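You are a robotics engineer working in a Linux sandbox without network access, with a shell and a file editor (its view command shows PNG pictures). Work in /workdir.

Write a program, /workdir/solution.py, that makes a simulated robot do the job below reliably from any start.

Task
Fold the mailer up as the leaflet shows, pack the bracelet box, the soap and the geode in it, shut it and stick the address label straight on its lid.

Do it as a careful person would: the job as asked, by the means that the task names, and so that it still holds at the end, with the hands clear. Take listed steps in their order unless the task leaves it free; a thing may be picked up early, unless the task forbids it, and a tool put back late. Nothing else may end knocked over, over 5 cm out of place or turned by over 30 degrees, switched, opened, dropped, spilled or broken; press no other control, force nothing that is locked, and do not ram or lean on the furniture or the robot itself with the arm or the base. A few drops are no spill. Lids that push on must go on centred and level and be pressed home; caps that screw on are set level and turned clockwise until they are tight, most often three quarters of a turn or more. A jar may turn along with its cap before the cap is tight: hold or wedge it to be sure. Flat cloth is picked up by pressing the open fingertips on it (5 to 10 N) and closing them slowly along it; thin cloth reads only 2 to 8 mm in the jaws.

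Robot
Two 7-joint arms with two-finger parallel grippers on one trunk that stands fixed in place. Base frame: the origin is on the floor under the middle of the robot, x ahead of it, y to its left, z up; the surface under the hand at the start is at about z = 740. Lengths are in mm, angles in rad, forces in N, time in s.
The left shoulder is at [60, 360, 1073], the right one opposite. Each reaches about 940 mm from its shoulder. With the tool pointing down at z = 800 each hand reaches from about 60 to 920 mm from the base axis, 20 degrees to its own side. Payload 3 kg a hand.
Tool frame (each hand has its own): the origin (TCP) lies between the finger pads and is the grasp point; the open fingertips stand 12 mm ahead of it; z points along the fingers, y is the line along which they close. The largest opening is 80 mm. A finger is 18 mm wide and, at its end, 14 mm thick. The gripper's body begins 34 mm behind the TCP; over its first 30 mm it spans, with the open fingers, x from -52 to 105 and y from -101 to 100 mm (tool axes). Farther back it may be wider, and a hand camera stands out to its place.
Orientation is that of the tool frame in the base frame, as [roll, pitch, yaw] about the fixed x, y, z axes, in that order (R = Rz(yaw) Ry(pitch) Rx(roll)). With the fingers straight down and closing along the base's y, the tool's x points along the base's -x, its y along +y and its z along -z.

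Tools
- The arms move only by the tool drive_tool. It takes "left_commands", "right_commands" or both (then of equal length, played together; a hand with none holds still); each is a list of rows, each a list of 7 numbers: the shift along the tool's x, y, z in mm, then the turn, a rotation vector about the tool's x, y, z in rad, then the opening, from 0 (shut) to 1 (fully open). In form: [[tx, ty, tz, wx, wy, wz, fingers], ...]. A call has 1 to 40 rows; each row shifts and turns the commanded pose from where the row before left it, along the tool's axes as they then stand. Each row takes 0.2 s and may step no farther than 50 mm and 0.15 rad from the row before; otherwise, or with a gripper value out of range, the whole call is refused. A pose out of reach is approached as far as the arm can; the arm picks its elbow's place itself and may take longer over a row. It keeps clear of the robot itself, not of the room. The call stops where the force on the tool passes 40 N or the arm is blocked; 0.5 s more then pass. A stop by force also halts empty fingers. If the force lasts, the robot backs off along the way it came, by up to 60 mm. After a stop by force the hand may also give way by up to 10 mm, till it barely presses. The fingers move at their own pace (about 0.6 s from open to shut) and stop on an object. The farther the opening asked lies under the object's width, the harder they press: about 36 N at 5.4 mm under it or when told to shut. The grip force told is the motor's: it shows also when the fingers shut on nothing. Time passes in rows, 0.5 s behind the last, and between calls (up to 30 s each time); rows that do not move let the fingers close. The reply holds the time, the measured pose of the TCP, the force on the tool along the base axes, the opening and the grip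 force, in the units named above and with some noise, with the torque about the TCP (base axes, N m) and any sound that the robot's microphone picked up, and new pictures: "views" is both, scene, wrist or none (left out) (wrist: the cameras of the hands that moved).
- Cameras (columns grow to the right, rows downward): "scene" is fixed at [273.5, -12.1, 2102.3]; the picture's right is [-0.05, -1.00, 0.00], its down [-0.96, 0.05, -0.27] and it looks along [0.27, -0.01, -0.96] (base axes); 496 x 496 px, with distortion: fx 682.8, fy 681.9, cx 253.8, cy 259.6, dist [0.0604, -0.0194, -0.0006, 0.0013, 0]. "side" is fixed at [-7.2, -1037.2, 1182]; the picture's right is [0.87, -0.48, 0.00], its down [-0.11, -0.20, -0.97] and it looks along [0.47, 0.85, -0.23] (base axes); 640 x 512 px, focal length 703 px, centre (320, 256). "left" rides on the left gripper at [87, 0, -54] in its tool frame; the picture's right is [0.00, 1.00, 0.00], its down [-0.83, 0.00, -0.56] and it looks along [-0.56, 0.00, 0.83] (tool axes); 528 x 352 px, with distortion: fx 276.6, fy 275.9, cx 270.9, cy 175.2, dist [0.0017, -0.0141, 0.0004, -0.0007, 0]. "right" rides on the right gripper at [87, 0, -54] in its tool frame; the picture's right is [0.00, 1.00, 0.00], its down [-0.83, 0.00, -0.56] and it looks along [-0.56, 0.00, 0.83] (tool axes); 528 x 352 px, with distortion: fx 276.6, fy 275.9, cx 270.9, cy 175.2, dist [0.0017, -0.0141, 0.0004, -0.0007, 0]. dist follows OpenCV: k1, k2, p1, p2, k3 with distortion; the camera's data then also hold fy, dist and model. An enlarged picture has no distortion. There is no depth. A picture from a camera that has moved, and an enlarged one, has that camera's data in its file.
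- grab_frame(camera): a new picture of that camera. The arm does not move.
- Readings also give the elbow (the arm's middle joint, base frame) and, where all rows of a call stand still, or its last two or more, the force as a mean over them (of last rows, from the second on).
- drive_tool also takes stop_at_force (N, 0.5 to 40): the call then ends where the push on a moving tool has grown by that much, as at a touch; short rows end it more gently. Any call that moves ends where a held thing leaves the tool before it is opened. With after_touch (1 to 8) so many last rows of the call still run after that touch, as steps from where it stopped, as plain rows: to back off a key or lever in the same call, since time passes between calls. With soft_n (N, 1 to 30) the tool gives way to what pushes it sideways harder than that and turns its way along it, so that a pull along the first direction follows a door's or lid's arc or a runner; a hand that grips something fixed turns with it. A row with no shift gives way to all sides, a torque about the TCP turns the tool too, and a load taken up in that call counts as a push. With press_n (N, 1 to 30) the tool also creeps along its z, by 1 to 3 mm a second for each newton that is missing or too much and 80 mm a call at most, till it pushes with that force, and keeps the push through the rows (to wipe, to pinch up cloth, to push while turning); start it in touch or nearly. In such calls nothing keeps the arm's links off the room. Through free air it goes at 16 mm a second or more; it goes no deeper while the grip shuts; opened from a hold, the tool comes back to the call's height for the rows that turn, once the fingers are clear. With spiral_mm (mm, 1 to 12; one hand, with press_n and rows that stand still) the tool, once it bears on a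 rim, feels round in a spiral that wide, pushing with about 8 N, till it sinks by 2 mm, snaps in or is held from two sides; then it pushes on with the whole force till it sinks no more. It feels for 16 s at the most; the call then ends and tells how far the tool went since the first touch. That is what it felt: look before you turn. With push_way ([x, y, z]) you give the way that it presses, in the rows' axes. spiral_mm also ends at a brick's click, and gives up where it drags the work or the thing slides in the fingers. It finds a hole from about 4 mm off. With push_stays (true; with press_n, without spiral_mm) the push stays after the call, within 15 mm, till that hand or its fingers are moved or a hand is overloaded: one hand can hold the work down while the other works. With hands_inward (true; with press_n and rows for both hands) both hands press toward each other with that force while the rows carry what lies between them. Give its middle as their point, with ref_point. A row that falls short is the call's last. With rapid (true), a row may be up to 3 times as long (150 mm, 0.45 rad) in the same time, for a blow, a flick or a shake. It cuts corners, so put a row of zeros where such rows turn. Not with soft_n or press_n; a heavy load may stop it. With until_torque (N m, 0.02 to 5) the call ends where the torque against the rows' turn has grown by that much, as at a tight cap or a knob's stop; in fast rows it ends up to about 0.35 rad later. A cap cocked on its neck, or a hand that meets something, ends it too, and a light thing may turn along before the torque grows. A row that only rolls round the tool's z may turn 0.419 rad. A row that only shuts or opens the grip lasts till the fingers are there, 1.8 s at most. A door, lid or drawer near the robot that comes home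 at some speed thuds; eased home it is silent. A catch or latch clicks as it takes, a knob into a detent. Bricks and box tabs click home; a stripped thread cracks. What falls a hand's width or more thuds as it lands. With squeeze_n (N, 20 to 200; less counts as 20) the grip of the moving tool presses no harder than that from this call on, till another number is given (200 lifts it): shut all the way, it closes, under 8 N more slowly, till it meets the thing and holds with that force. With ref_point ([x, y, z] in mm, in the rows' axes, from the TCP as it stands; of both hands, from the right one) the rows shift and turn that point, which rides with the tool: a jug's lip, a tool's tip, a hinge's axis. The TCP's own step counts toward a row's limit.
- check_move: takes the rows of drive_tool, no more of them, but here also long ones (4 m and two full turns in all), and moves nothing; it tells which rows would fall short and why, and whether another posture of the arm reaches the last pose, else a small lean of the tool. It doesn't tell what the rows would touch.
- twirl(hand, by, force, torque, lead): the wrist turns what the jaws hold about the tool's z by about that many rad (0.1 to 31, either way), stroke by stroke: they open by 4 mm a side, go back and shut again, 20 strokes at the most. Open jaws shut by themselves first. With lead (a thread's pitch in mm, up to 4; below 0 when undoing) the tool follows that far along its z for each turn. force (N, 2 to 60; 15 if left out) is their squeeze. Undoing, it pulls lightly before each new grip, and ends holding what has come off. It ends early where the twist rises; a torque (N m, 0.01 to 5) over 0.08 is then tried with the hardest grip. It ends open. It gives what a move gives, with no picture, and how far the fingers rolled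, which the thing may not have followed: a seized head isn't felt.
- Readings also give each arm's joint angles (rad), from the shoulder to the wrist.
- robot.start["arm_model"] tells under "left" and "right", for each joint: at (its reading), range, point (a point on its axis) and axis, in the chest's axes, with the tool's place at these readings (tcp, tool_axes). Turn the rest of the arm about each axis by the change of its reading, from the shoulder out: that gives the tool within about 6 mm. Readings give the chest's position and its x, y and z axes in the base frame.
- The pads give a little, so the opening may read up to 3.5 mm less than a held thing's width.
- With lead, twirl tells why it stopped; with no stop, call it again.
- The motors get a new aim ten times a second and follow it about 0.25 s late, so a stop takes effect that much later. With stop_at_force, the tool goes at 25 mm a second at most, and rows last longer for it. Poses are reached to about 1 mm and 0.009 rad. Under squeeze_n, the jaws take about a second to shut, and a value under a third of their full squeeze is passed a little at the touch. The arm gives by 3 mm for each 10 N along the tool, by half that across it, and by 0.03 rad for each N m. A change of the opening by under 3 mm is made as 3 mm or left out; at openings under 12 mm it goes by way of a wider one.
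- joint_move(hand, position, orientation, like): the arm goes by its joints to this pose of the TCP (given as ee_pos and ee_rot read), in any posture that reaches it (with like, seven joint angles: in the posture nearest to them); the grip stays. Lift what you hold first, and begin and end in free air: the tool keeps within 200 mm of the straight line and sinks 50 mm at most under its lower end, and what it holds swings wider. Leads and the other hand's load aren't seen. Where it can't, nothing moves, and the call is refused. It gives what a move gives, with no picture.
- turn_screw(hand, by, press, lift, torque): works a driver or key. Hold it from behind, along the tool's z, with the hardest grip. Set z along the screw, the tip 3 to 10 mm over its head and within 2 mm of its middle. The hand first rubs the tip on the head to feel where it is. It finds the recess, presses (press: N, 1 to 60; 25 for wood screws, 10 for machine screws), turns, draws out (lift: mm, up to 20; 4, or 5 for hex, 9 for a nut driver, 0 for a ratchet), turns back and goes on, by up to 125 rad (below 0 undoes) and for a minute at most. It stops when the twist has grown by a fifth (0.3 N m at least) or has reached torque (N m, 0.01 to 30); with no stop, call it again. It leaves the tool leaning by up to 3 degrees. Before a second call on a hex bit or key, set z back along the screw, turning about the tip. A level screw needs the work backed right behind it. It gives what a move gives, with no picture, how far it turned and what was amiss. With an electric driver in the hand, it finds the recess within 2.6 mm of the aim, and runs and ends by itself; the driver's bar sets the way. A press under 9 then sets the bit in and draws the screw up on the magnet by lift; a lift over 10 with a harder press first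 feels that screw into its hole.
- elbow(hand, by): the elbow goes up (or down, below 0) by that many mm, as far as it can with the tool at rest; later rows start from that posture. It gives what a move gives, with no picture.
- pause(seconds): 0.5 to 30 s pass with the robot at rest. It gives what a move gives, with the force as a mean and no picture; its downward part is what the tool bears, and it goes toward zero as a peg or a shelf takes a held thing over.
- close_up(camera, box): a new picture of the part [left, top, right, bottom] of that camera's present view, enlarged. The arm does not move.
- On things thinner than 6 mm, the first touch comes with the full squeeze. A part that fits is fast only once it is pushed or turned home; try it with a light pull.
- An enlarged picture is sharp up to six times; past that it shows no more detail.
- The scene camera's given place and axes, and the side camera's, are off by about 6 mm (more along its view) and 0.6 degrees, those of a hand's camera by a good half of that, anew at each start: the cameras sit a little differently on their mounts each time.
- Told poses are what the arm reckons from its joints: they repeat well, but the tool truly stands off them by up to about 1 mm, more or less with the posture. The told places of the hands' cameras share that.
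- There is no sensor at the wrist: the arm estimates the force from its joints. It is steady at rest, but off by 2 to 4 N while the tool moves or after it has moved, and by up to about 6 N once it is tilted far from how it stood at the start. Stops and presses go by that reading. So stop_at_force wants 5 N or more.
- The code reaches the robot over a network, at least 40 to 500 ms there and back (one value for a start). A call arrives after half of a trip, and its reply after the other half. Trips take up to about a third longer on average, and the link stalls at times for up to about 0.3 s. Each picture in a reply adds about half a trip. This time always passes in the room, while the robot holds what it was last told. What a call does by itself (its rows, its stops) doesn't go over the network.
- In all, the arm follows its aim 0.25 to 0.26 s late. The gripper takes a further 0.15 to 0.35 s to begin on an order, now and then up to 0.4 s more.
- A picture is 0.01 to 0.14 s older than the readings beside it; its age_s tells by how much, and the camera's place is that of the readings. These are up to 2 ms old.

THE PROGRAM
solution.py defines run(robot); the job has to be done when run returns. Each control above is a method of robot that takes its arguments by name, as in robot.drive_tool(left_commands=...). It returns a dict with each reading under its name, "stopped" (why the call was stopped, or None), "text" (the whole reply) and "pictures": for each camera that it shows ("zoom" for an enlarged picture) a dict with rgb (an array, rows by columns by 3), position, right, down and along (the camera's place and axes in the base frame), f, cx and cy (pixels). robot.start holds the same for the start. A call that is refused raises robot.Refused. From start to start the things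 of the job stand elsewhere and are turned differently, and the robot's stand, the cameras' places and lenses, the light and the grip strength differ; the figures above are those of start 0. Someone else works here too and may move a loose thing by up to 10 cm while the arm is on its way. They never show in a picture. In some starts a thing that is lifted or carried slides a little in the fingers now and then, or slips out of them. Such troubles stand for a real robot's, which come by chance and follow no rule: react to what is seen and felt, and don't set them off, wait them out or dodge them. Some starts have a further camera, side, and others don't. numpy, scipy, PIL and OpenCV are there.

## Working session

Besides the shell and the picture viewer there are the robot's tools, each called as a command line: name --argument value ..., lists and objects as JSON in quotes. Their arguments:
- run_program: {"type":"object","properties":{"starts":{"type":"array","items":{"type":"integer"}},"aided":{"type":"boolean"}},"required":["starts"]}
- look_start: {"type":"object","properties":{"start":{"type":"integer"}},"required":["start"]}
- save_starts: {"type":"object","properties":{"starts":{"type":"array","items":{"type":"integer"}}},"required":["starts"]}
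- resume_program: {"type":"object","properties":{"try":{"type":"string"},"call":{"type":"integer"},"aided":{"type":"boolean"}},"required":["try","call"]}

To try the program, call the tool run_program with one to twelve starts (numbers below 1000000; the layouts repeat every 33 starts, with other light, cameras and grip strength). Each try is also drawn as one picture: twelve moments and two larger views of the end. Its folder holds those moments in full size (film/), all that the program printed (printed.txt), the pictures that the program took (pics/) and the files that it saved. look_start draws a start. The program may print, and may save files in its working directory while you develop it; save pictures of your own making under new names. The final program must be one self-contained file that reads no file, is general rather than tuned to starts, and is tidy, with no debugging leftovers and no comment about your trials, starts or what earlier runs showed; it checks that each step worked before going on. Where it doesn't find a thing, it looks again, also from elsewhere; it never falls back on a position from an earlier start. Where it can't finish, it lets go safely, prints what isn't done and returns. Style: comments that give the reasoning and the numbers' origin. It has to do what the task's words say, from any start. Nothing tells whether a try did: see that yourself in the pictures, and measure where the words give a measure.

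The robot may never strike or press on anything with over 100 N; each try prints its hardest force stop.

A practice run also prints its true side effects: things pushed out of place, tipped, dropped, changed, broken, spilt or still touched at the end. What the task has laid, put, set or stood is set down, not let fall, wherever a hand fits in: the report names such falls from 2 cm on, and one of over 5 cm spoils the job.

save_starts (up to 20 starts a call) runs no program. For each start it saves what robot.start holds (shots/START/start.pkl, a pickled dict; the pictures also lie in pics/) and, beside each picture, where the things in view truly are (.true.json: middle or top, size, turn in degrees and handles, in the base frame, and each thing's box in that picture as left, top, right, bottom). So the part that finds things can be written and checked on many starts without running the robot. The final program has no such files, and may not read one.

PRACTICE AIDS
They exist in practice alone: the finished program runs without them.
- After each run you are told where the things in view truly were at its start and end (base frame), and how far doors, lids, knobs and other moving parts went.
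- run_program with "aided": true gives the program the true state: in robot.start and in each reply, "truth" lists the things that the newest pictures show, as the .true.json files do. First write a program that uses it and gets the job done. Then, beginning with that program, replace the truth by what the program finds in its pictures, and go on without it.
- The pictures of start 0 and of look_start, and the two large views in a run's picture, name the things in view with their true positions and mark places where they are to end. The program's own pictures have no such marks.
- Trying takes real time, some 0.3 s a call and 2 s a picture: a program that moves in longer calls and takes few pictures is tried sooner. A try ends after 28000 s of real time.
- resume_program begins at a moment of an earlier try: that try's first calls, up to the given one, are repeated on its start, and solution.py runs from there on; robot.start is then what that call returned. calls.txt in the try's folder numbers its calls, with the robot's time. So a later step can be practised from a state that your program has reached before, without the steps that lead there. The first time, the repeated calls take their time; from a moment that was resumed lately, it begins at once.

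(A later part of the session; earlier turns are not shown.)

```bash
cd /workdir && cat src/a_geometry.py src/c_motion.py
```

```text
"""Folds a flat mailer, packs three goods in it, shuts it and sticks the address label on.

Lengths are in mm and angles in degrees. The mailer's frame has its origin on the table under
the middle of the base, u toward the right wall, v toward the lid and z up.

The mailer is followed by fitting a hinged model of it to its outline in the pictures. Each step
looks, acts, looks again and is repeated if the model does not show what the step was for.
"""
from itertools import islice

import cv2
import numpy as np
from scipy import ndimage
from scipy.spatial.transform import Rotation

HANDS = ('left', 'right')
HAND_ON = {-1: 'left', 1: 'right'}      # the hand on the -u and the +u side, lid away from the robot
OUTWARD = {'left': 1, 'right': -1}      # each hand's own side along the robot's y
SHOULDER = {'left': np.array([60., 360.]), 'right': np.array([60., -360.])}
TABLE = 740.                            # as told; the hands feel for it where a millimetre matters


class Trouble(Exception):
    """A step did not go as it should."""


# ---------------------------------------------------------------- poses

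def sin(a):
    return np.sin(np.radians(a))


def cos(a):
    return np.cos(np.radians(a))


def unit(a):
    return np.array([cos(a), sin(a)])


def bearing(d):
    return np.degrees(np.arctan2(d[1], d[0]))


def wrap(a, low=-180., span=360.):
    return (a - low) % span + low


def ramp(a, *knots):
    """Piecewise linear function of a through the points x0, y0, x1, y1, ..."""
    return float(np.interp(a, knots[0::2], knots[1::2]))


def rotation(vector):
    return cv2.Rodrigues(np.radians(np.asarray(vector, float)))[0]


def pose(p, R=np.eye(3)):
    M = np.eye(4)
    M[:3, :3], M[:3, 3] = R, p
    return M


def flat(x, y, yaw, z=TABLE):
    return pose([x, y, z], rotation([0, 0, yaw]))


def apply(M, points):
    return np.asarray(points, float) @ M[:3, :3].T + M[:3, 3]


def moved(M, shift):
    return pose(M[:3, 3] + shift, M[:3, :3])


def raised(M, dz):
    return moved(M, [0, 0, dz])


def down(camera, lean_to=0., lean=0.):
    """A hand that points down, its camera toward the bearing `camera`, its top leant toward `lean_to`."""
    return rotation(lean * np.array([-sin(lean_to), cos(lean_to), 0])) @ rotation([0, 0, camera]) @ np.diag([1., -1, -1])


def tip(p, R, x=0., y=0.):
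    """The tool pose that puts the point (x, y) of the fingertips' end plane at p."""
    return pose(np.asarray(p, float) - R @ [x, y, 12], R)


def finger_edge(p, R, toward, opening):
    """The tool pose that puts the outer bottom edge of the finger facing `toward` at p."""
    return tip(p, R, y=np.sign(R[:2, 1] @ toward) * (opening / 2 + 14))


def hand_balls(opening):
    """The hand as balls (x, y, z, radius) in the tool frame, sized from pictures of it."""
    balls = [(0, s * (opening / 2 + y), z, r) for s in (1, -1) for y, z, r in ((7, 3, 9), (10, -10, 9), (16, -25, 11))]
    balls += [(0, y, -54, 21) for y in np.linspace(-80, 80, 9)] + [(0, y, -82, 27) for y in np.linspace(-75, 75, 7)]
    balls += [(92, 0, -67, 19), (70, 0, -82, 9), (50, 0, -95, 9), (-40, 0, -65, 17), (-40, 0, -82, 17)]
    balls += [(3, -55, -135, 30), (0, 0, -135, 46), (0, 0, -170, 46), (0, 0, -205, 54), (0, 0, -245, 54)]
    return np.array(balls, float)


def box_distance(frame, half, points):
    q = np.abs((points - frame[:3, 3]) @ frame[:3, :3]) - half
    return np.linalg.norm(np.maximum(q, 0), axis=-1) + np.minimum(q.max(-1), 0)


# ---------------------------------------------------------------- the mailer's model

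CARD = 3.
SIDE = {-1: 'left ', 1: 'right '}


def cut_blank():
    """name: (parent, point on the crease, way out from the crease, outline), measured on the flat blank."""
    def both(half):
        return half + [(-u, v) for u, v in half[::-1]]
    panels = {
        'base': (None, None, None, both([(93, -54), (93, 54)])),
        'front': ('base', (0, -54), (0, -1), both([(90.5, -111.5), (90.5, -54)])),
        'back': ('base', (0, 54), (0, 1), both([(90.5, 54), (90.5, 111.5)])),
        'lid': ('back', (0, 111.5), (0, 1), both([(82.5, 111.5), (82.5, 215.5)])),
        'tuck': ('lid', (0, 215.5), (0, 1), both([(77, 215.5), (77, 245), (75.5, 253), (71, 260), (63, 265.2), (53, 266.8)]))}
    ear = [(90, 56.8), (135.2, 56.8), (139.2, 61), (139.2, 93.5), (114.3, 107.7), (90, 109.3)]
    wing = [(81.3, 114), (89.7, 115.2), (97.7, 118.8), (105.4, 124.5), (114.5, 134), (123.5, 146.5), (130.4, 158.5),
            (130.4, 191.5), (81.3, 209.2)]
    for s, side in SIDE.items():
        for name, parent, outline in (
                ('back ear', 'back', ear), ('front ear', 'front', [(u, -v) for u, v in ear]), ('wing', 'lid', wing),
                ('outer', 'base', [(93, -55.3), (151, -55.3), (151, 55.3), (93, 55.3)]),
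                ('top', side + 'outer', [(151, -51.2), (158, -51), (158, 51), (151, 51.2)]),
                ('inner', side + 'top', [(158, -51), (213.2, -47.9), (213.2, 47.9), (158, 51)])):
            panels[side + name] = (parent, (s * outline[0][0], 0), (s, 0), [(s * u, v) for u, v in outline])
    return panels


PANELS = cut_blank()
OUTLINE = {name: np.c_[panel[3], np.full(len(panel[3]), CARD / 2)] for name, panel in PANELS.items()}


def rim_samples(name):
    """Points along a panel's rim, with the rim's outward normal and whether the rim is a crease there."""
    corners = OUTLINE[name]
    creases = [(point, way) for other, (parent, point, way, _) in PANELS.items() if parent and name in (other, parent)]
    rows = []
    for a, b in zip(corners, np.roll(corners, -1, 0)):
        length = np.linalg.norm(b - a)
        normal = np.cross(b - a, [0, 0, 1]) / length
        normal *= np.sign(normal @ (a - corners.mean(0)))
        crease = any(abs(normal[:2] @ way) > .99 and abs((a[:2] - point) @ way) < 1.5 for point, way in creases)
        count = int(length // 6)
        rows += [[*(a + (b - a) * (i + .5) / count), *normal, crease] for i in range(count)]
    return np.array(rows)


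RIM = {name: rim_samples(name) for name in PANELS}
BLANK_POINTS = np.vstack([rim[::3, :3] for rim in RIM.values()])


def frame_of(state):
    """A mailer's state is a dict of x, y, yaw and the fold angle of each panel that is not flat."""
    return flat(state['x'], state['y'], state['yaw'])


def panel_frames(state):
    frames = {'base': frame_of(state)}
    for name, (parent, point, way, _) in PANELS.items():
        if parent:
            frames[name] = frames[parent]
            if state.get(name):
                R = rotation(np.array([way[1], -way[0], 0]) * state[name])
                hinge = np.array([*point, CARD / 2])
                frames[name] = frames[parent] @ pose(hinge - R @ hinge, R)
    return frames


def panel_boxes(state):
    return [(frame @ pose((OUTLINE[name].max(0) + OUTLINE[name].min(0)) / 2), np.ptp(OUTLINE[name], axis=0) / 2 + [0, 0, CARD / 2])
            for name, frame in panel_frames(state).items()]


def middle_of(state):
    points = np.vstack([apply(frame, OUTLINE[name]) for name, frame in panel_frames(state).items()])
    return (points.max(0) + points.min(0)) / 2


# ---------------------------------------------------------------- the room

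class Room:
    """What is known to stand on the table, and how far a hand is from it."""
    CELL = 5.
    GRID = plane((650, 0), 760, CELL, TABLE)
    CLUTTER_HEIGHT = 250.               # taken for whatever hides the table and is not part of the job

    def __init__(self):
        self.mailer = None
        self.label = None
        self.goods = {}
        self.edge = None
        self.clutter = None

    def chart(self, views):
        """Finds the table's front edge and how far each place is from where no view shows bare table."""
        x, y = self.GRID[..., 0], self.GRID[..., 1]
        bare = np.zeros(x.shape, bool)
        for view in views:
            wood = (view.red > .05) & (view.red < .25) & (view.blue > -.5) & (view.light > .25)
            wood &= view.red + view.blue < -.05         # the floor is redder than the table
            bare |= view.sample((wood & view.clear) | view.teal, self.GRID) > .5
        share = ndimage.minimum_filter1d(bare[:, (y[0] > -200) & (y[0] < 450)].mean(1), 13, origin=-6)
        self.edge = float(x[np.argmax(share > .6), 0])
        for centre, radius in [(good[:2, 3], 75) for good in self.goods.values()] + [(self.feeder()[0][:2, 3], 135)]:
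            bare |= np.hypot(x - centre[0], y - centre[1]) < radius
        bare |= (x < self.edge + 25) | (y < self.label[1, 3]) & (x < self.label[0, 3] + 120)
        hidden = ndimage.binary_opening(~ndimage.binary_opening(bare, iterations=2), iterations=2)
        self.clutter = ndimage.distance_transform_edt(~hidden) * self.CELL

    def feeder(self):
        """The feeder's box, lengthened by the label that stands out of it."""
        overhang = LABEL[1] / 2
        return (self.label @ pose([(FEEDER[0] - overhang) / 2, 0, -FEEDER[2] / 2]),
                np.array([FEEDER[0] + overhang, FEEDER[1], FEEDER[2]]) / 2)

    def fixed_gaps(self, points):
        """Distances from the things that must stay where they are."""
        gaps = np.full(points.shape[:-1], 1e3)
        if self.label is not None:
            gaps = box_distance(*self.feeder(), points)
        if self.clutter is not None:
            cells = np.clip(np.rint((points[..., :2] - self.GRID[0, 0, :2]) / self.CELL).astype(int), 0, len(self.GRID) - 1)
            over = np.maximum(points[..., 2] - TABLE - self.CLUTTER_HEIGHT, 0)
            gaps = np.minimum(gaps, np.hypot(self.clutter[cells[..., 0], cells[..., 1]], over))
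        return gaps

    def goods_gaps(self, points, but=None):
        gaps = np.full(points.shape[:-1], 1e3)
        for name, frame in self.goods.items():
            if name != but:
                half = np.array(GOODS[name]) / 2
                gaps = np.minimum(gaps, box_distance(raised(frame, half[2]), half, points))
        return gaps

    def gaps(self, balls):
        """The least distance from anything, for each set of balls."""
        points = balls[..., :3]
        gaps = np.minimum.reduce([self.fixed_gaps(points), self.goods_gaps(points), points[..., 2] - TABLE])
        for frame, half in panel_boxes(self.mailer) if self.mailer else ():
            gaps = np.minimum(gaps, box_distance(frame, half, points))
        return (gaps - balls[..., 3]).min(-1)


def balls_at(P, opening, load=None):
    balls = hand_balls(opening) if load is None else np.vstack([hand_balls(opening), load])
    return np.c_[apply(P, balls[:, :3]), balls[:, 3]]


def gaps_between(a, b):
    apart = np.linalg.norm(a[..., :, None, :3] - b[..., None, :, :3], axis=-1)
    return (apart - a[..., :, None, 3] - b[..., None, :, 3]).min((-1, -2))


# ---------------------------------------------------------------- the arms

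def turn_between(A, B):
    return Rotation.from_matrix(A[:3, :3].T @ B[:3, :3]).as_rotvec()


def blend(hand, A, B):
    """Poses from A to B, 12 mm and 2.5 degrees apart at most, rolling the way that the wrist can."""
    def parts(P):
        top = -P[:3, 2]
        lean = np.degrees(np.arccos(np.clip(top[2], -1, 1))) * np.r_[unit(bearing(top) + 90), 0]
        camera = bearing(rotation(-lean) @ P[:3, 0])
        return np.r_[P[:3, 3], lean, wrap(camera, -40 if hand == 'left' else 40)]     # the last joint's range
    a, b = parts(A), parts(B)
    count = max(np.linalg.norm(b[:3] - a[:3]) / 12, (np.linalg.norm(b[3:6] - a[3:6]) + abs(b[6] - a[6])) / 2.5, 1)
    return [pose(p[:3], rotation(p[3:6]) @ down(p[6])) for p in np.linspace(a, b, int(np.ceil(count)) + 1)[1:]]


class Arms:
    """Drives the hands: along given paths for the work, round obstacles in between."""

    def __init__(self, robot, room):
        self.robot, self.room = robot, room
        self.readings = dict(robot.start)
        self.jaws = {hand: min(80., self.opening(hand)) for hand in HANDS}
        self.aim = {hand: self.pose(hand) for hand in HANDS}
        self.load = dict.fromkeys(HANDS)            # balls round what a hand carries

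    def pose(self, hand):
        return pose(self.readings[hand + '_ee_pos'], Rotation.from_euler('xyz', self.readings[hand + '_ee_rot']).as_matrix())

    def opening(self, hand):
        return float(self.readings[hand + '_opening'])

    def give(self, hand):
        """How far the hand is held off its aim: the arm yields by about 0.4 mm for each newton."""
        return self.pose(hand)[:3, 3] - self.aim[hand][:3, 3]

    def balls(self, hand):
        return balls_at(self.pose(hand), self.opening(hand), self.load[hand])

    def forearm(self, hand):
        """Balls along the forearm, from the wrist's middle (fifth joint) toward the elbow (fourth)."""
        model = self.robot.start['arm_model'][hand]
        M, joints = pose(self.readings['chest position'], np.transpose(self.readings['chest axes'])), []
        for point, axis, at, angle in zip(model['point'], model['axis'], model['at'], self.readings[hand + '_joint angles']):
            joints.append(apply(M, point))
            R = rotation(np.degrees(angle - at) * np.array(axis))
            M = M @ pose(point - R @ point, R)
        return np.c_[np.linspace(joints[4], joints[3], 6), np.full(6, 80.)]      # with the room that the robot keeps

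    def note(self, reply):
        self.readings.update(reply)
        return reply

    def pause(self, seconds):
        self.note(self.robot.pause(seconds=seconds))

    def rows(self, tracks, indices):
        """The robot's commands that lead from the present aim through these entries (pose, opening) of the tracks."""
        commands = {}
        for hand, track in tracks.items():
            A, commands[hand + '_commands'] = self.aim[hand], []
            for P, opening in (track[min(index, len(track) - 1)] for index in indices):
                row = *A[:3, :3].T @ (P[:3, 3] - A[:3, 3]), *turn_between(A, P), opening / 80
                commands[hand + '_commands'].append([float(c) for c in row])
                A = P
        return commands

    def play(self, tracks, **options):
        """Drives along the tracks, one entry a row. Returns whether a held thing left the fingers."""
        length = max(map(len, tracks.values()))
        for first in range(0, length, 40):
            indices = range(first, min(first + 40, length))
            reply = self.note(self.robot.drive_tool(**self.rows(tracks, indices), **options))
            for hand, track in tracks.items():
                self.aim[hand], self.jaws[hand] = track[min(indices[-1], len(track) - 1)]
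            short = 'out of reach' in reply['text'] and max(np.linalg.norm(self.give(hand)) for hand in tracks) > 12
            if reply['stopped'] or short:
                self.aim.update({hand: self.pose(hand) for hand in tracks})
                if 'held thing' in (reply['stopped'] or ''):
                    return True
                raise Trouble(reply['stopped'] or 'a hand did not reach its place')
        return False

    def can_play(self, tracks):
        length = max(map(len, tracks.values()))
        indices = np.linspace(length - 1, 0, min(length, 12), endpoint=False).astype(int)[::-1]
        return 'fall short' not in self.robot.check_move(**self.rows(tracks, indices))['text']

    def move(self, paths, step=10., jaws=None, **options):
        """Straight through the given poses, `step` mm a row, the hands keeping pace with each other."""
        paths = {hand: path if isinstance(path, list) else [path] for hand, path in paths.items()}
        jaws = {**self.jaws, **(jaws or {})}
        tracks = {hand: [] for hand in paths}
        at = dict(self.aim)
        for index in range(max(map(len, paths.values()))):
            to = {hand: path[min(index, len(path) - 1)] for hand, path in paths.items()}
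            count = int(np.ceil(max(max(np.linalg.norm(to[hand][:3, 3] - at[hand][:3, 3]) / step,
                                        np.linalg.norm(turn_between(at[hand], to[hand])) / .1, 1) for hand in paths)))
            for hand in paths:
                A, shift, turn = at[hand], to[hand][:3, 3] - at[hand][:3, 3], np.degrees(turn_between(at[hand], to[hand]))
                tracks[hand] += [(pose(A[:3, 3] + t * shift, A[:3, :3] @ rotation(t * turn)), jaws[hand])
                                 for t in np.arange(1, count + 1) / count]
            at = to
        if self.play(tracks, **options):
            # Card that slides out from between the fingers ends a call as a dropped thing does.
            if any(self.load[hand] is not None for hand in paths):
                raise Trouble('the thing slipped out of the fingers')
            self.move(at, step, jaws, **options)

    def grip(self, hand, opening, **options):
        self.move({hand: self.aim[hand]}, jaws={hand: opening}, **options)

    def land(self, places, depth):
        """Comes down on the places, slowly at the end since the arm stops late, and aims `depth` below them."""
        self.move({hand: raised(P, 5) for hand, P in places.items()}, 8)
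        self.move({hand: raised(P, -depth) for hand, P in places.items()}, 1.5)

    def feel(self, places):
        """Touches down on the places and returns by how much each lies higher than thought."""
        self.land(places, 2.5)
        for _ in range(2):
            short = {hand: raised(self.aim[hand], -1.5) for hand in places if self.give(hand)[2] < 1.2}
            if short:
                self.move(short, 1.5)
        return {hand: self.pose(hand)[2, 3] - P[2, 3] for hand, P in places.items()}

    def routes(self, hand, goal, opening, other=None):
        """Tracks to the goal that keep clear of the room and of the balls `other`: the roomy ones first, shortest first."""
        start, before = self.aim[hand], self.jaws[hand]

        def gaps(track):
            balls = np.array([balls_at(P, jaws, self.load[hand]) for P, jaws in track])
            return np.minimum(self.room.gaps(balls), 1e3 if other is None else gaps_between(balls, other))

        def leg(A, B, jaws):
            track = [(P, jaws) for P in blend(hand, A, B)] if A is not B else []
            return track, gaps(track) if track else []

        def doors(P):
            """Ways out of a tight place: none, back along the fingers, up, and out to the hand's own side."""
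            shifts = [-70 * P[:3, 2]] + [[0, OUTWARD[hand] * y, z] for y, z in ((0, 40), (0, 100), (0, 180), (0, 270), (120, 20), (140, 140))]
            return [P] + [moved(P, shift) for shift in shifts if P[2, 3] + shift[2] < TABLE + 400]

        if other is not None and gaps_between(balls_at(goal, opening), other) < 2:
            return
        ends = gaps([(start, before), (goal, opening)])
        ways = [(A, B, out, into) for ins in [[(B, leg(B, goal, opening)) for B in doors(goal)]]
                for A, out in ((A, leg(start, A, before)) for A in doors(start)) for B, into in ins]
        tight = []
        for A, B, out, into in sorted(ways, key=lambda way: 12 * len(way[2][0] + way[3][0]) + np.linalg.norm((way[0] - way[1])[:3, 3])):
            legs = out, leg(A, B, opening), into
            track, found = [row for part in legs for row in part[0]], np.concatenate([part[1] for part in legs])
            # 25 mm are kept where possible; near its ends the way may be as tight as they are.
            need = np.repeat([min(25, ends[0] - 3), 25, min(25, ends[1] - 3)], [len(part[0]) for part in legs])
            index = np.arange(len(track))
            slack = (found - np.minimum.reduce([need, ends[0] - 3 + 3 * index, ends[1] - 3 + 3 * index[::-1]])).min()
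            # A stop takes 0.25 s to act: 12 mm a row keeps a blow small; three times that only far from everything.
            near = ndimage.minimum_filter1d(found, 5) < 55
            track = [row for k, row in enumerate(track) if near[k] or k % 3 == 2 or k >= len(track) - 2]
            if slack >= 0:
                yield track
            elif found.min() >= min(2, ends.min() - 3):
                tight.append((slack, track))
        yield from (track for _, track in sorted(tight, key=lambda way: -way[0]))

    def travel(self, goals, jaws=None):
        """Takes the hands through free air to their goals, together if they can, else one after the other."""
        jaws = {**self.jaws, **(jaws or {})}
        if len(goals) == 2:
            tracks = {hand: next(self.routes(hand, goals[hand], jaws[hand]), None) for hand in HANDS}
            if all(tracks.values()):
                length = max(map(len, tracks.values()))
                apart = gaps_between(*(np.array([balls_at(*tracks[hand][min(index, len(tracks[hand]) - 1)], self.load[hand])
                                                 for index in range(length)]) for hand in HANDS))
                if apart[-1] > 2 and apart.min() > min(45, apart[0] - 3, apart[-1] - 3) and self.can_play(tracks):
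                    return self.arrive(tracks)

        def other(hand):
            return np.vstack([self.balls(opposite(hand)), self.forearm(opposite(hand))])
        for hand in sorted(goals, key=lambda hand: -gaps_between(balls_at(goals[hand], jaws[hand]), other(hand))):
            routes = islice(self.routes(hand, goals[hand], jaws[hand], other(hand)), 10)
            track = next((track for track in routes if self.can_play({hand: track})), None)
            if track is None:
                raise Trouble(f'no clear way for the {hand} hand')
            self.arrive({hand: track})

    def arrive(self, tracks):
        """Plays the tracks, then counts on from where the hands truly are, so that the arm's standing error drops out."""
        if self.play(tracks):
            raise Trouble('the thing slipped out of the fingers')
        for attempt in range(3):
            self.aim.update({hand: self.pose(hand) for hand in tracks})
            off = {hand: max(np.linalg.norm(self.aim[hand][:3, 3] - track[-1][0][:3, 3]),
                             200 * np.linalg.norm(turn_between(self.aim[hand], track[-1][0]))) for hand, track in tracks.items()}
            if max(off.values()) < 5:
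                return
            if max(off.values()) > 60 or attempt == 2:
                raise Trouble(f'the {max(off, key=off.get)} hand did not reach its place')
            self.move({hand: track[-1][0] for hand, track in tracks.items()}, 8)

    def withdraw(self):
        """Lets go of any card and draws both hands back along their fingers."""
        self.pause(.5)
        for hand in HANDS:
            self.aim[hand] = self.pose(hand)
            if self.room.gaps(self.balls(hand)) < 30:
                if self.load[hand] is None and 1 < self.opening(hand) < 20:
                    self.grip(hand, 30.)
                self.move({hand: raised(self.aim[hand] @ pose([0, 0, -45]), 10)}, 5)
                self.aim[hand] = self.pose(hand)


def opposite(hand):
    return HANDS[hand == 'left']


def camera_pose(hand, target, side, elevation, distance):
    """The tool pose whose camera looks at the target from the bearing `side`, or as nearly so as the arm allows."""
    eye = np.asarray(target) + distance * np.r_[cos(elevation) * unit(side), sin(elevation)]
    eye[0] = max(eye[0], 300)                       # in front of the chest
    arm = eye[:2] - SHOULDER[hand]
    eye[:2] -= arm * max(0, 1 - 650 / np.linalg.norm(arm))
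    side, elevation = bearing(eye - target), bearing([np.linalg.norm((eye - target)[:2]), eye[2] - target[2]])
    R = down(side, side, 56 - elevation)            # the camera looks 34 degrees off the fingers' line
    return pose(eye - R @ [87, 0, -54], R)
```

```bash
cd /workdir && cat src/d_plan.py src/f_run.py; sed -n 1,200p src/e_steps.py
```

```text
# ---------------------------------------------------------------- hand poses in the mailer's frame

LID_CREASE = np.array([54., 59.])       # (v, z) of the lid's crease once the back wall stands
LID_TOP = 60.5
LID_LENGTH, TUCK_LENGTH, WALL_LENGTH = 104., 51.3, 57.5
SQUEEZE_JAWS = {'left': 0., 'right': 80.}
LABEL_PLACE = np.array([12., 2.])       # the leaflet shows the label a little right of the lid's middle


def holding(v, toward, lean):
    """Open fingertips on the flat card at v, the hand leant out of the way toward +v or -v."""
    return tip([0, v, CARD], down(90 * toward, 90 * toward, lean), x=8)


def underneath(v, z, toward, lean):
    """The upper edge of open fingertips at (v, z), reaching in under a panel from +v or -v."""
    return tip([0, v, z], down(90 * toward, 90 * toward, lean), x=-8)


def at_edge(crease, way, length, angle, push, opening):
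    """A finger's flat side against the cut edge of a panel that stands at `angle`, aimed `push` into it."""
    radius = length - push
    point = [25, crease + way * (radius * cos(angle) + .9 * sin(angle)), CARD / 2 + radius * sin(angle) - .9 * cos(angle)]
    return finger_edge(point, down(180), [0, -way], opening)


def under_front(angle, lean, overlap, length=WALL_LENGTH):
    """Fingers under the front wall, `overlap` past its edge."""
    edge = np.array([-54 - length * cos(angle) - 1.5 * sin(angle), 1.5 + length * sin(angle) - 1.5 * cos(angle)])
    slope = max(angle, 90 - lean)
    return underneath(*(edge + overlap * np.array([cos(slope), -sin(slope)])), -1, lean)


def under_back(angle, radius, most=50):
    """Fingers at an angle and radius about the back wall's crease, leant as far as the camera clears the table."""
    height = radius * sin(angle)
    return underneath(54 + radius * cos(angle), height, 1, min(most, ramp(height, 11, 24, 45, 43, 58, 50)))


def at_ear(s, t, angle, gap=0.):
    """Closed fingers behind an ear (s: side, t: 1 back, -1 front). Behind a back ear they dodge the lid's wing."""
    if t > 0:
        camera, lean_to, lean, z, offset = (np.interp(angle, (0, 45, 90, 135), values) for values in (
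            (-45, -60, -75, -90), (-25, -30, -50, -70), (40, 38, 25, 25), (34, 34, 30, 22), (21, 16, 16, 15)))
    else:
        camera, lean_to, lean, z, offset = -90, 0, 12, ramp(angle, 0, 33, 135, 30), ramp(angle, 0, 15, 45, 17, 135, 15)
    if s < 0:
        camera, lean_to = 180 - camera, 180 - lean_to
    point = np.array([90, 54 + .14 * z]) + 38 * unit(-angle) + (offset + gap) * unit(90 - angle)
    return tip([s * point[0], t * point[1], z], down(camera, lean_to, lean))


def beside_flap(s, u, z, lean=0., opening=80., v=0.):
    """The inward finger's outer edge at (u, z) on side s, the hand leant outward."""
    return finger_edge([s * u, v, z], down(-90, 90 - 90 * s, lean), [-s, 0], opening)


def past_flap_tip(outer, top, inner, overlap, lean):
    """(u, z) of a finger that lies against a side flap with these folds, `overlap` past its tip."""
    total = outer + top + inner
    return (np.array([93, 1.5]) + 58 * unit(outer) + 7 * unit(outer + top) + 55.2 * unit(total)
            + 1.5 * unit(total - 90) - overlap * unit(max(total, 90 - lean)))


def at_wing(s, angle, gap=0.):
    """Closed fingers, coming from the side, with their corner 37 mm out on a wing of the upright lid."""
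    radius = ramp(angle, 0, 36, 30, 30, 60, 26, 90, 27, 120, 36, 150, 41)
    offset = ramp(angle, 0, 15.5, 30, 14, 60, 9, 90, 3, 120, 9, 150, 14) + gap
    point = np.array([81.3, 56]) + radius * unit(-angle) + offset * unit(90 - angle)
    return tip([s * point[0], point[1], 122], down(90 - 90 * s, 90 - 90 * s, 70))


def astride_nose(rise, tuck, opening=None, lean=None):
    """One fingertip on the lid, which stands `rise` over shut, and one on the tuck flap. Also gives the opening."""
    def way(angle):
        return unit(180 - angle)
    on_lid = LID_CREASE + 75 * way(rise) + 1.5 * way(rise + 90)
    on_tuck = LID_CREASE + LID_LENGTH * way(rise) + 22 * way(rise - tuck) + 1.5 * way(rise - tuck + 90)
    opening = np.linalg.norm(on_lid - on_tuck) if opening is None else opening
    lean = bearing(on_lid - on_tuck) if lean is None else lean
    return tip([0, *(on_lid - opening / 2 * unit(lean))], down(0, -90, lean)), opening


def laying_label(height, back=0.):
    """The right hand with the label's corner `height` over the lid and its far end at its place."""
    u = LABEL_PLACE[0] - LABEL[0] / 2 + np.sqrt(76 ** 2 - height ** 2) + back       # 76 mm stand out of the fingers
    return tip([u, LABEL_PLACE[1] - 19, LID_TOP + height], down(-90, 0, 59))


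# ---------------------------------------------------------------- where to work

def stance(poses, outline):
    return np.vstack([balls_at(P, opening) for P, opening in poses] + [np.c_[outline, np.zeros(len(outline))]])


# The farthest that hands and card stand out while the front and back walls are folded (lid to the left) ...
WALL_STANCE = stance([(at_edge(-54, -1, WALL_LENGTH, 0, -8, 0), 0), (under_front(17, 26, 8, 72), 80),
                      (under_front(70, 35, 10, 75), 80), (at_edge(215.5, 1, TUCK_LENGTH, 0, -8, 80), 80),
                      (underneath(285, 12, 1, 24), 80)], BLANK_POINTS)
# ... and from then on (lid away from the robot), with the circle that the side flaps sweep in the turn between.
BOX_STANCE = stance([(P, opening) for s in SIDE for P, opening in (
    (moved(at_ear(s, 1, 0, 16), [25 * s, 0, 0]), 0), (at_ear(s, 1, 45), 0), (beside_flap(s, 224, 0), 80),
    (beside_flap(s, 218, 45, 15, v=-14), 80), (moved(at_wing(s, 0, 15), [40 * s, 0, 0]), 0))] + [(laying_label(18, 40), 13)],
    [[*(222 * unit(a)), 0] for a in (*range(-10, 110, 6), *range(170, 290, 6))])


def stance_gap(room, balls, frame):
    return (room.fixed_gaps(apply(frame, balls[:, :3])) - balls[:, 3]).min()


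def work_place(room, balls, yaw, liked_y, ys):
    """The place on the table, within both arms' reach, that leaves the stance the most room."""
    nearest = max(470., room.edge + 75)
    liked_x = np.clip(room.edge + 130, 520, 570)

    def worth(place):
        gap = stance_gap(room, balls, flat(*place, yaw))
        return min(gap, 20) + .25 * min(gap, 45) - .05 * abs(place[0] - liked_x) - .04 * abs(place[1] - liked_y)
    x, y = max(((x, y) for x in np.arange(nearest, max(nearest, 610) + 1, 10) for y in ys), key=worth)
    return {'x': x, 'y': float(y), 'yaw': float(yaw)}


def squeezes(sector):
    """Pairs of points on opposite edges (right hand's, left hand's) for a blank turned near `sector`."""
    if sector % 180:
        pairs = [((u, v), (-u, v)) for u, v in ((139.2, 78), (213.2, 0), (130.4, 175), (139.2, -78))]
    else:
        pairs = [((s * a, -111.5), (s * b, v)) for a, b, v in ((28, 28, 266.8), (50, 106, 202)) for s in SIDE]
    return [pair if sector in (-90, 0) else pair[::-1] for pair in pairs]


def squeezing(pair, push):
    """Both hands' poses with a finger's flat side on the table against each of a pair of edges.

    The right hand reaches over the card with open jaws and uses its outer finger: that keeps its body off the feeder."""
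    across = bearing(np.subtract(pair[1], pair[0]))
    return {'right': tip([*(pair[0] + push * unit(across)), .7], down(across + 90, across + 180, 3), y=-40),
            'left': tip([*(pair[1] - push * unit(across)), 0], down(across + 90), y=-14)}


def squeeze_stance(pair):
    return stance([(P, SQUEEZE_JAWS[hand]) for hand, P in squeezing(pair, -9).items()], BLANK_POINTS[::2])


def between(a, b, count):
    """Frames of a blank that slides and turns about its centre of area from state a to state b."""
    centre = np.array([0, 60., 0])
    start, end = (apply(frame_of(state), centre) for state in (a, b))
    turn = wrap(b['yaw'] - a['yaw'])
    return [flat(*(start + t * (end - start))[:2], a['yaw'] + t * turn) @ pose(-centre) for t in np.linspace(0, 1, count)]


def slide_cost(room, frames, pair, mind_goods):
    balls = squeeze_stance(pair)
    points = np.array([apply(frame, balls[:, :3]) for frame in frames])
    gaps = np.minimum(room.fixed_gaps(points), room.goods_gaps(points)) if mind_goods else room.fixed_gaps(points)
    margins = [(gaps - balls[:, 3]).min(1), np.array([apply(frame, [0, 60, 0])[0] for frame in frames]) - room.edge - 35]
    for (hand, P), point in zip(squeezing(pair, -9).items(), pair):
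        finger = np.array([apply(frame, [*point, 0])[0] for frame in frames])
        middle = np.array([(frame @ P)[:2, 3] for frame in frames])
        # Fingers stay on the table, in front of the trunk and within the 814 mm that an upright hand reaches.
        margins += [finger - room.edge + 5, middle[:, 0] - 310, 800 - np.linalg.norm(middle - SHOULDER[hand], axis=1)]
    margins = np.array(margins)
    return (np.maximum(30 - margins, 0) ** 2 + 30 * np.maximum(6 - margins, 0) ** 2).sum(0).mean()


def plan_slides(room, start, goal, mind_goods=True):
    """Slides (pair of edges, end state) that take the flat blank to the goal, a quarter turn at most each."""
    yaw = wrap(start['yaw'])
    sign = int(np.sign(yaw))
    sectors = [sign * turn for turn in range(90 * int(np.ceil(max(abs(yaw) - 58, 0) / 90)), -1, -90)]

    def leg(a, b, sector, count):
        frames = between(a, b, count)
        cost, pair = min((slide_cost(room, frames, pair, mind_goods) + 10 * rank, pair)
                         for rank, pair in enumerate(squeezes(sector)))
        return cost + .002 * ((a['x'] - b['x']) ** 2 + (a['y'] - b['y']) ** 2), pair

    ways = [(0., start, [])]
    for sector in sectors:
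        stops = [goal]
        if sector:
            stops = [{'x': x, 'y': y, 'yaw': sector - sign * turn} for turn in (35, 45, 55)
                     for x in room.edge + np.arange(60, 320, 30) for y in np.arange(-160., 240, 30)]
            stops = sorted(stops, key=lambda stop: leg(stop, stop, sector, 1)[0] + leg(stop, stop, sector - sign * 90, 1)[0] + .001 * sum(
                (stop[k] - end[k]) ** 2 for k in 'xy' for end in (start, goal)))[:14]
        reached = []
        for stop in stops:
            options = [(cost, slides, leg(at, stop, sector, 9)) for cost, at, slides in ways]
            cost, slides, (more, pair) = min(options, key=lambda option: option[0] + option[2][0])
            reached.append((cost + more, stop, slides + [(pair, stop)]))
        ways = reached
    return ways[0][2]


def ground_in_use(room, slides, walls_at, box_at):
    """Distance of each place of the room's grid from where card or a low part of a hand will pass."""
    used = np.zeros(room.GRID.shape[:2], np.uint8)

    def mark(frame, balls):
        cells = (apply(frame, balls[:, :3])[:, 1::-1] - room.GRID[0, 0, 1::-1]) / room.CELL
        cv2.fillConvexPoly(used, cv2.convexHull(np.int32(cells[balls[:, 3] == 0])), 1)
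        for cell, ball in zip(cells, balls):
            if ball[2] - ball[3] < 32:
                cv2.circle(used, tuple(int(c) for c in cell), int(ball[3] / room.CELL + 1), 1, -1)
    at = room.mailer
    mark(frame_of(at), stance([], BLANK_POINTS))
    for pair, stop in slides:
        for frame in between(at, stop, 9):
            mark(frame, squeeze_stance(pair))
        at = stop
    mark(frame_of(walls_at), WALL_STANCE)
    mark(frame_of(box_at), BOX_STANCE)
    return ndimage.distance_transform_edt(used == 0) * room.CELL


def parking_place(room, name, in_use):
    """Bare table out of the work's way, well within the left arm's reach and clear of the other goods."""
    points = room.GRID
    reach = np.linalg.norm(points[..., :2] - SHOULDER['left'], axis=-1)
    radius = np.hypot(*GOODS[name][:2]) / 2
    margin = np.minimum.reduce([
        in_use - radius, room.fixed_gaps(points) - 100, room.goods_gaps(points, name) - radius - 15,
        points[..., 0] - room.edge - radius + 10, 780 - reach, points[..., 0] - 330])
    worth = np.minimum(margin, 30) - .01 * np.linalg.norm(points[..., :2] - room.goods[name][:2, 3], axis=-1)
    return points[np.unravel_index(np.argmax(worth), worth.shape)][:2]


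def run(robot):
    job = Job(robot)
    steps = job.steps()
    for index, (what, step, tries) in enumerate(steps):
        if not job.attempt(what, step, tries):
            job.arms.withdraw()
            print('Not done:', ', '.join(what for what, _, _ in steps[index:]))
            return
    print('Done: the mailer is folded, packed, shut and labelled.')
# ---------------------------------------------------------------- the job

# Where each good is set down (u, v), how high the fingertips then are, and whether it is held across its length.
# The knuckles must stay 3 mm off the side walls, the hand's body over them, and the fingers over the bracelet box.
PACKING = {'bracelet box': (-24., 3., 20.5, False), 'soap': (22., 27., 25., True), 'geode': (25., -20., 25., True)}
PACKING_LEAN = 12.                      # toward the robot, so that the hand stays off the open lid
SIDE_VIEW = (105, 46, 420)
GOODS_GRIP = 20.                        # N, the least there is: the bracelet box is a light carton


class Job:
    """The steps of the leaflet.

    A crease springs back to about 0.6 of the angle it was held at for five seconds, so whatever is to stand
    square is folded to 140 degrees or more. The box weighs little and follows any finger that slides on it,
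    so one hand holds it while the other folds, or the two push against each other."""

    def __init__(self, robot):
        self.robot = robot
        self.room = Room()
        self.arms = Arms(robot, self.room)
        self.cameras = {name: Camera(name) for name in ('scene', *HANDS)}
        self.overview = self.walls_at = self.box_at = self.before = None
        self.loose = set()              # the creases whose angles are followed in the pictures

    # ------------------------------------------------------------ looking

    def frame(self):
        return frame_of(self.room.mailer)

    def angle(self, name):
        return self.room.mailer.get(name, 0.)

    def expect(self, changes):
        """Notes what a move should have done. The next look weighs that against the state before it."""
        self.before = self.before or self.room.mailer
        self.room.mailer = {**self.room.mailer, **changes}
        self.loose |= set(changes) & set(PANELS)

    def view(self, camera, around=None):
        """A new picture; for the scene camera, of the 700 mm around a place if one is given."""
        if around is None:
            picture = self.robot.grab_frame(camera=camera)['pictures'][camera]
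        else:
            pixel, depth = self.overview.project(around)
            size = np.array(self.overview.shape[::-1]) - 1
            half = min(350 * self.overview.focal[0] / depth, size.min() / 2)
            pixel = np.clip(pixel, half, size - half)
            picture = self.robot.close_up(camera=camera, box=[int(c) for c in (*pixel - half, *pixel + half)])['pictures']['zoom']
        return View(picture, self.cameras[camera], np.vstack([self.arms.balls(hand) for hand in HANDS]))

    def stand_by(self, **places):
        """Takes hands to where their cameras see the mailer: bearing on the hand's own side, elevation, distance."""
        target = middle_of(self.room.mailer) * [1, 1, 0] + [0, 0, TABLE + 45]
        self.arms.travel({hand: camera_pose(hand, target, OUTWARD[hand] * turn, *rest) for hand, (turn, *rest) in places.items()},
                         {hand: 80. for hand in places if self.arms.load[hand] is None})

    def look(self, hands=HANDS, held=False):
        """Measures the mailer anew. Where the other hand holds it, only its folds can have changed."""
        spread = {name: 3. if name.endswith('top') else 12. for name in sorted(self.loose)}     # a wall's top is too narrow to see
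        spread.update({} if held else {'x': 12., 'y': 12., 'yaw': 5.})
        for place in (SIDE_VIEW, (125, 52, 420), (85, 56, 420)):
            self.stand_by(**dict.fromkeys(hands, place))
            views = [self.view('scene', middle_of(self.room.mailer))] + [self.view(hand) for hand in hands]
            guesses = [self.room.mailer] + [self.before] * bool(self.before)
            if not self.loose:
                guesses += filter(None, [find_blank(views)])
            state = follow(views, guesses, spread)
            if state:
                self.room.mailer, self.before = state, None
                return views
        raise Trouble('the mailer is not seen as it should be')

    def scan(self):
        """Pictures of the whole table, each set from elsewhere than the last."""
        for x, y, turn in ((430, 330, 180), (420, 180, 200), (520, 470, 150), (600, 260, 180)):
            self.arms.travel({hand: tip([x, OUTWARD[hand] * y, TABLE + 320], down(OUTWARD[hand] * turn)) for hand in HANDS},
                             dict.fromkeys(HANDS, 80.))
            yield [self.view(camera) for camera in self.cameras]

    def note_good(self, name, views):
        place = spot_good(views, name)
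        if place is not None:
            seen = [frame for frame in (measure_good(view, name, place) for view in views[::-1]) if frame is not None]
            self.room.goods[name] = seen[0] if seen else flat(*place, 0)
        return place is not None

    def survey(self, attempt):
        """Finds everything, and corrects the cameras' places on the flat blank, seen from several sides."""
        room, cameras = self.room, list(self.cameras.values())
        spread = {'x': 20., 'y': 20., 'yaw': 5.}
        for views in self.scan():
            self.overview = views[0]
            blank = find_blank(views)
            if blank:
                break
        else:
            raise Trouble('the mailer is not found')
        room.mailer = fit_edges(views, blank, spread, cameras)[0]
        far, aside, near, behind = (90, 38, 470), (70, 45, 430), (140, 58, 230), (180, 66, 420)
        for left, right in ((behind, far), (near, aside), (far, behind), (aside, near), (SIDE_VIEW, SIDE_VIEW)):
            self.stand_by(left=left, right=right)
            views += [self.view(hand) for hand in HANDS]
        views.append(self.view('scene'))
        room.mailer = fit_edges(views, room.mailer, spread, cameras)[0]
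        if min(agreement([view], room.mailer) for view in views[3:]) < .85:
            raise Trouble('the mailer moved while it was being measured')
        scans = self.scan()
        while True:
            labels = [label for label in map(find_label, views) if label is not None]
            if all([self.note_good(name, views) for name in GOODS]) and labels:
                break
            more = next(scans, None)
            if more is None:
                raise Trouble('not all of the goods and the label are found')
            views += more
        room.label = labels[0]
        room.chart(views)
        self.walls_at = work_place(room, WALL_STANCE, 0, -70, range(-130, 150, 10))
        self.box_at = work_place(room, BOX_STANCE, -90, 30, range(-30, 180, 10))
        return True

    # ------------------------------------------------------------ the goods

    def grasp_of(self, name, good, packing):
        """The pose and opening with the most room around the fingers."""
        lengthwise = packing and PACKING[name][3]
        arm = good[:2, 3] - SHOULDER['left']
        lean = ramp(np.linalg.norm(arm), 770, 0, 815, 8, 900, 28)       # leaning back gains reach
        options = []
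        for camera in bearing(good[:, int(lengthwise)]) + np.array([90, 270]):
            R = down(camera, camera, PACKING_LEAN) if packing and not self.in_box(good) else down(camera, bearing(-arm), lean)
            P = tip([*good[:2, 3], TABLE + (17.5 if self.in_box(good) else 9)], R)
            for spare in (22, 12):
                opening = min(80., GOODS[name][lengthwise] + spare)
                balls = balls_at(P, opening)
                gap = (np.minimum(self.room.goods_gaps(balls[:, :3], name), self.room.fixed_gaps(balls[:, :3])) - balls[:, 3]).min()
                options.append((min(gap, 6) + spare / 10 - max(abs(wrap(camera - 170)) - 80, 0), P, opening))
        return max(options, key=lambda option: option[0])[1:]

    def in_box(self, good):
        u, v = (np.linalg.inv(self.frame()) @ good)[:2, 3]
        return self.angle('front') > 45 and abs(u) < 85 and abs(v) < 53

    def seek_good(self, name):
        for views in self.scan():
            if self.note_good(name, views):
                return
        raise Trouble(f'the {name} is not found')

    def take(self, name, packing):
        """Picks a good up with the left hand, looking at it again from just above, as it may have been moved.

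        Returns its pose in the tool frame."""
        room, arms = self.room, self.arms
        if name not in room.goods:
            self.seek_good(name)
        for height in (100, 100, 130, 100, 160):
            thought = room.goods[name]
            grasp, opening = self.grasp_of(name, thought, packing)
            arms.travel({'left': raised(grasp, height + 60 * self.in_box(thought))}, {'left': 80.})
            good = measure_good(self.view('left'), name, thought[:2, 3])
            if good is None:
                self.seek_good(name)
                continue
            room.goods[name] = good
            if np.linalg.norm(good[:2, 3] - thought[:2, 3]) < 15 and abs(wrap(bearing(good[:, 0]) - bearing(thought[:, 0]), -90, 180)) < 35:
                break
        else:
            raise Trouble(f'the {name} is not seen well enough to be taken')
        grasp, opening = self.grasp_of(name, good, packing)
        del room.goods[name]
        arms.travel({'left': raised(grasp, 70 if self.in_box(good) else 35)}, {'left': opening})
        arms.move({'left': grasp}, 6)
        arms.grip('left', 0., squeeze_n=GOODS_GRIP)
        if not GOODS[name][0] - 8 < arms.opening('left') < GOODS[name][1] + 8:
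            arms.grip('left', opening)
            raise Trouble(f'the {name} is not in the jaws')
        held = np.linalg.inv(grasp) @ good
        arms.load['left'] = np.c_[apply(held, [[0, s * (GOODS[name][1] / 2 - 22), 14] for s in SIDE]), [28, 28]]
        arms.move({'left': raised(grasp, 75 if self.in_box(good) else 50)})
        return held

    def put(self, name, path, over):
        """Brings the held good down from `over` above the path's start, along the path, and opens the jaws just enough."""
        arms = self.arms
        arms.travel({'left': raised(path[0], over)})
        if arms.opening('left') < GOODS[name][0] - 8:
            raise Trouble(f'the {name} slipped out of the fingers')
        arms.move({'left': raised(path[0], 10)})
        arms.move({'left': path}, 2.5)
        arms.load['left'] = None
        arms.grip('left', arms.opening('left') + 8)
        arms.move({'left': raised(path[-1], over)})

    def park(self, name, in_use):
        if name not in self.room.goods:
            self.seek_good(name)
        spot = parking_place(self.room, name, in_use)
        held = self.take(name, False)
```

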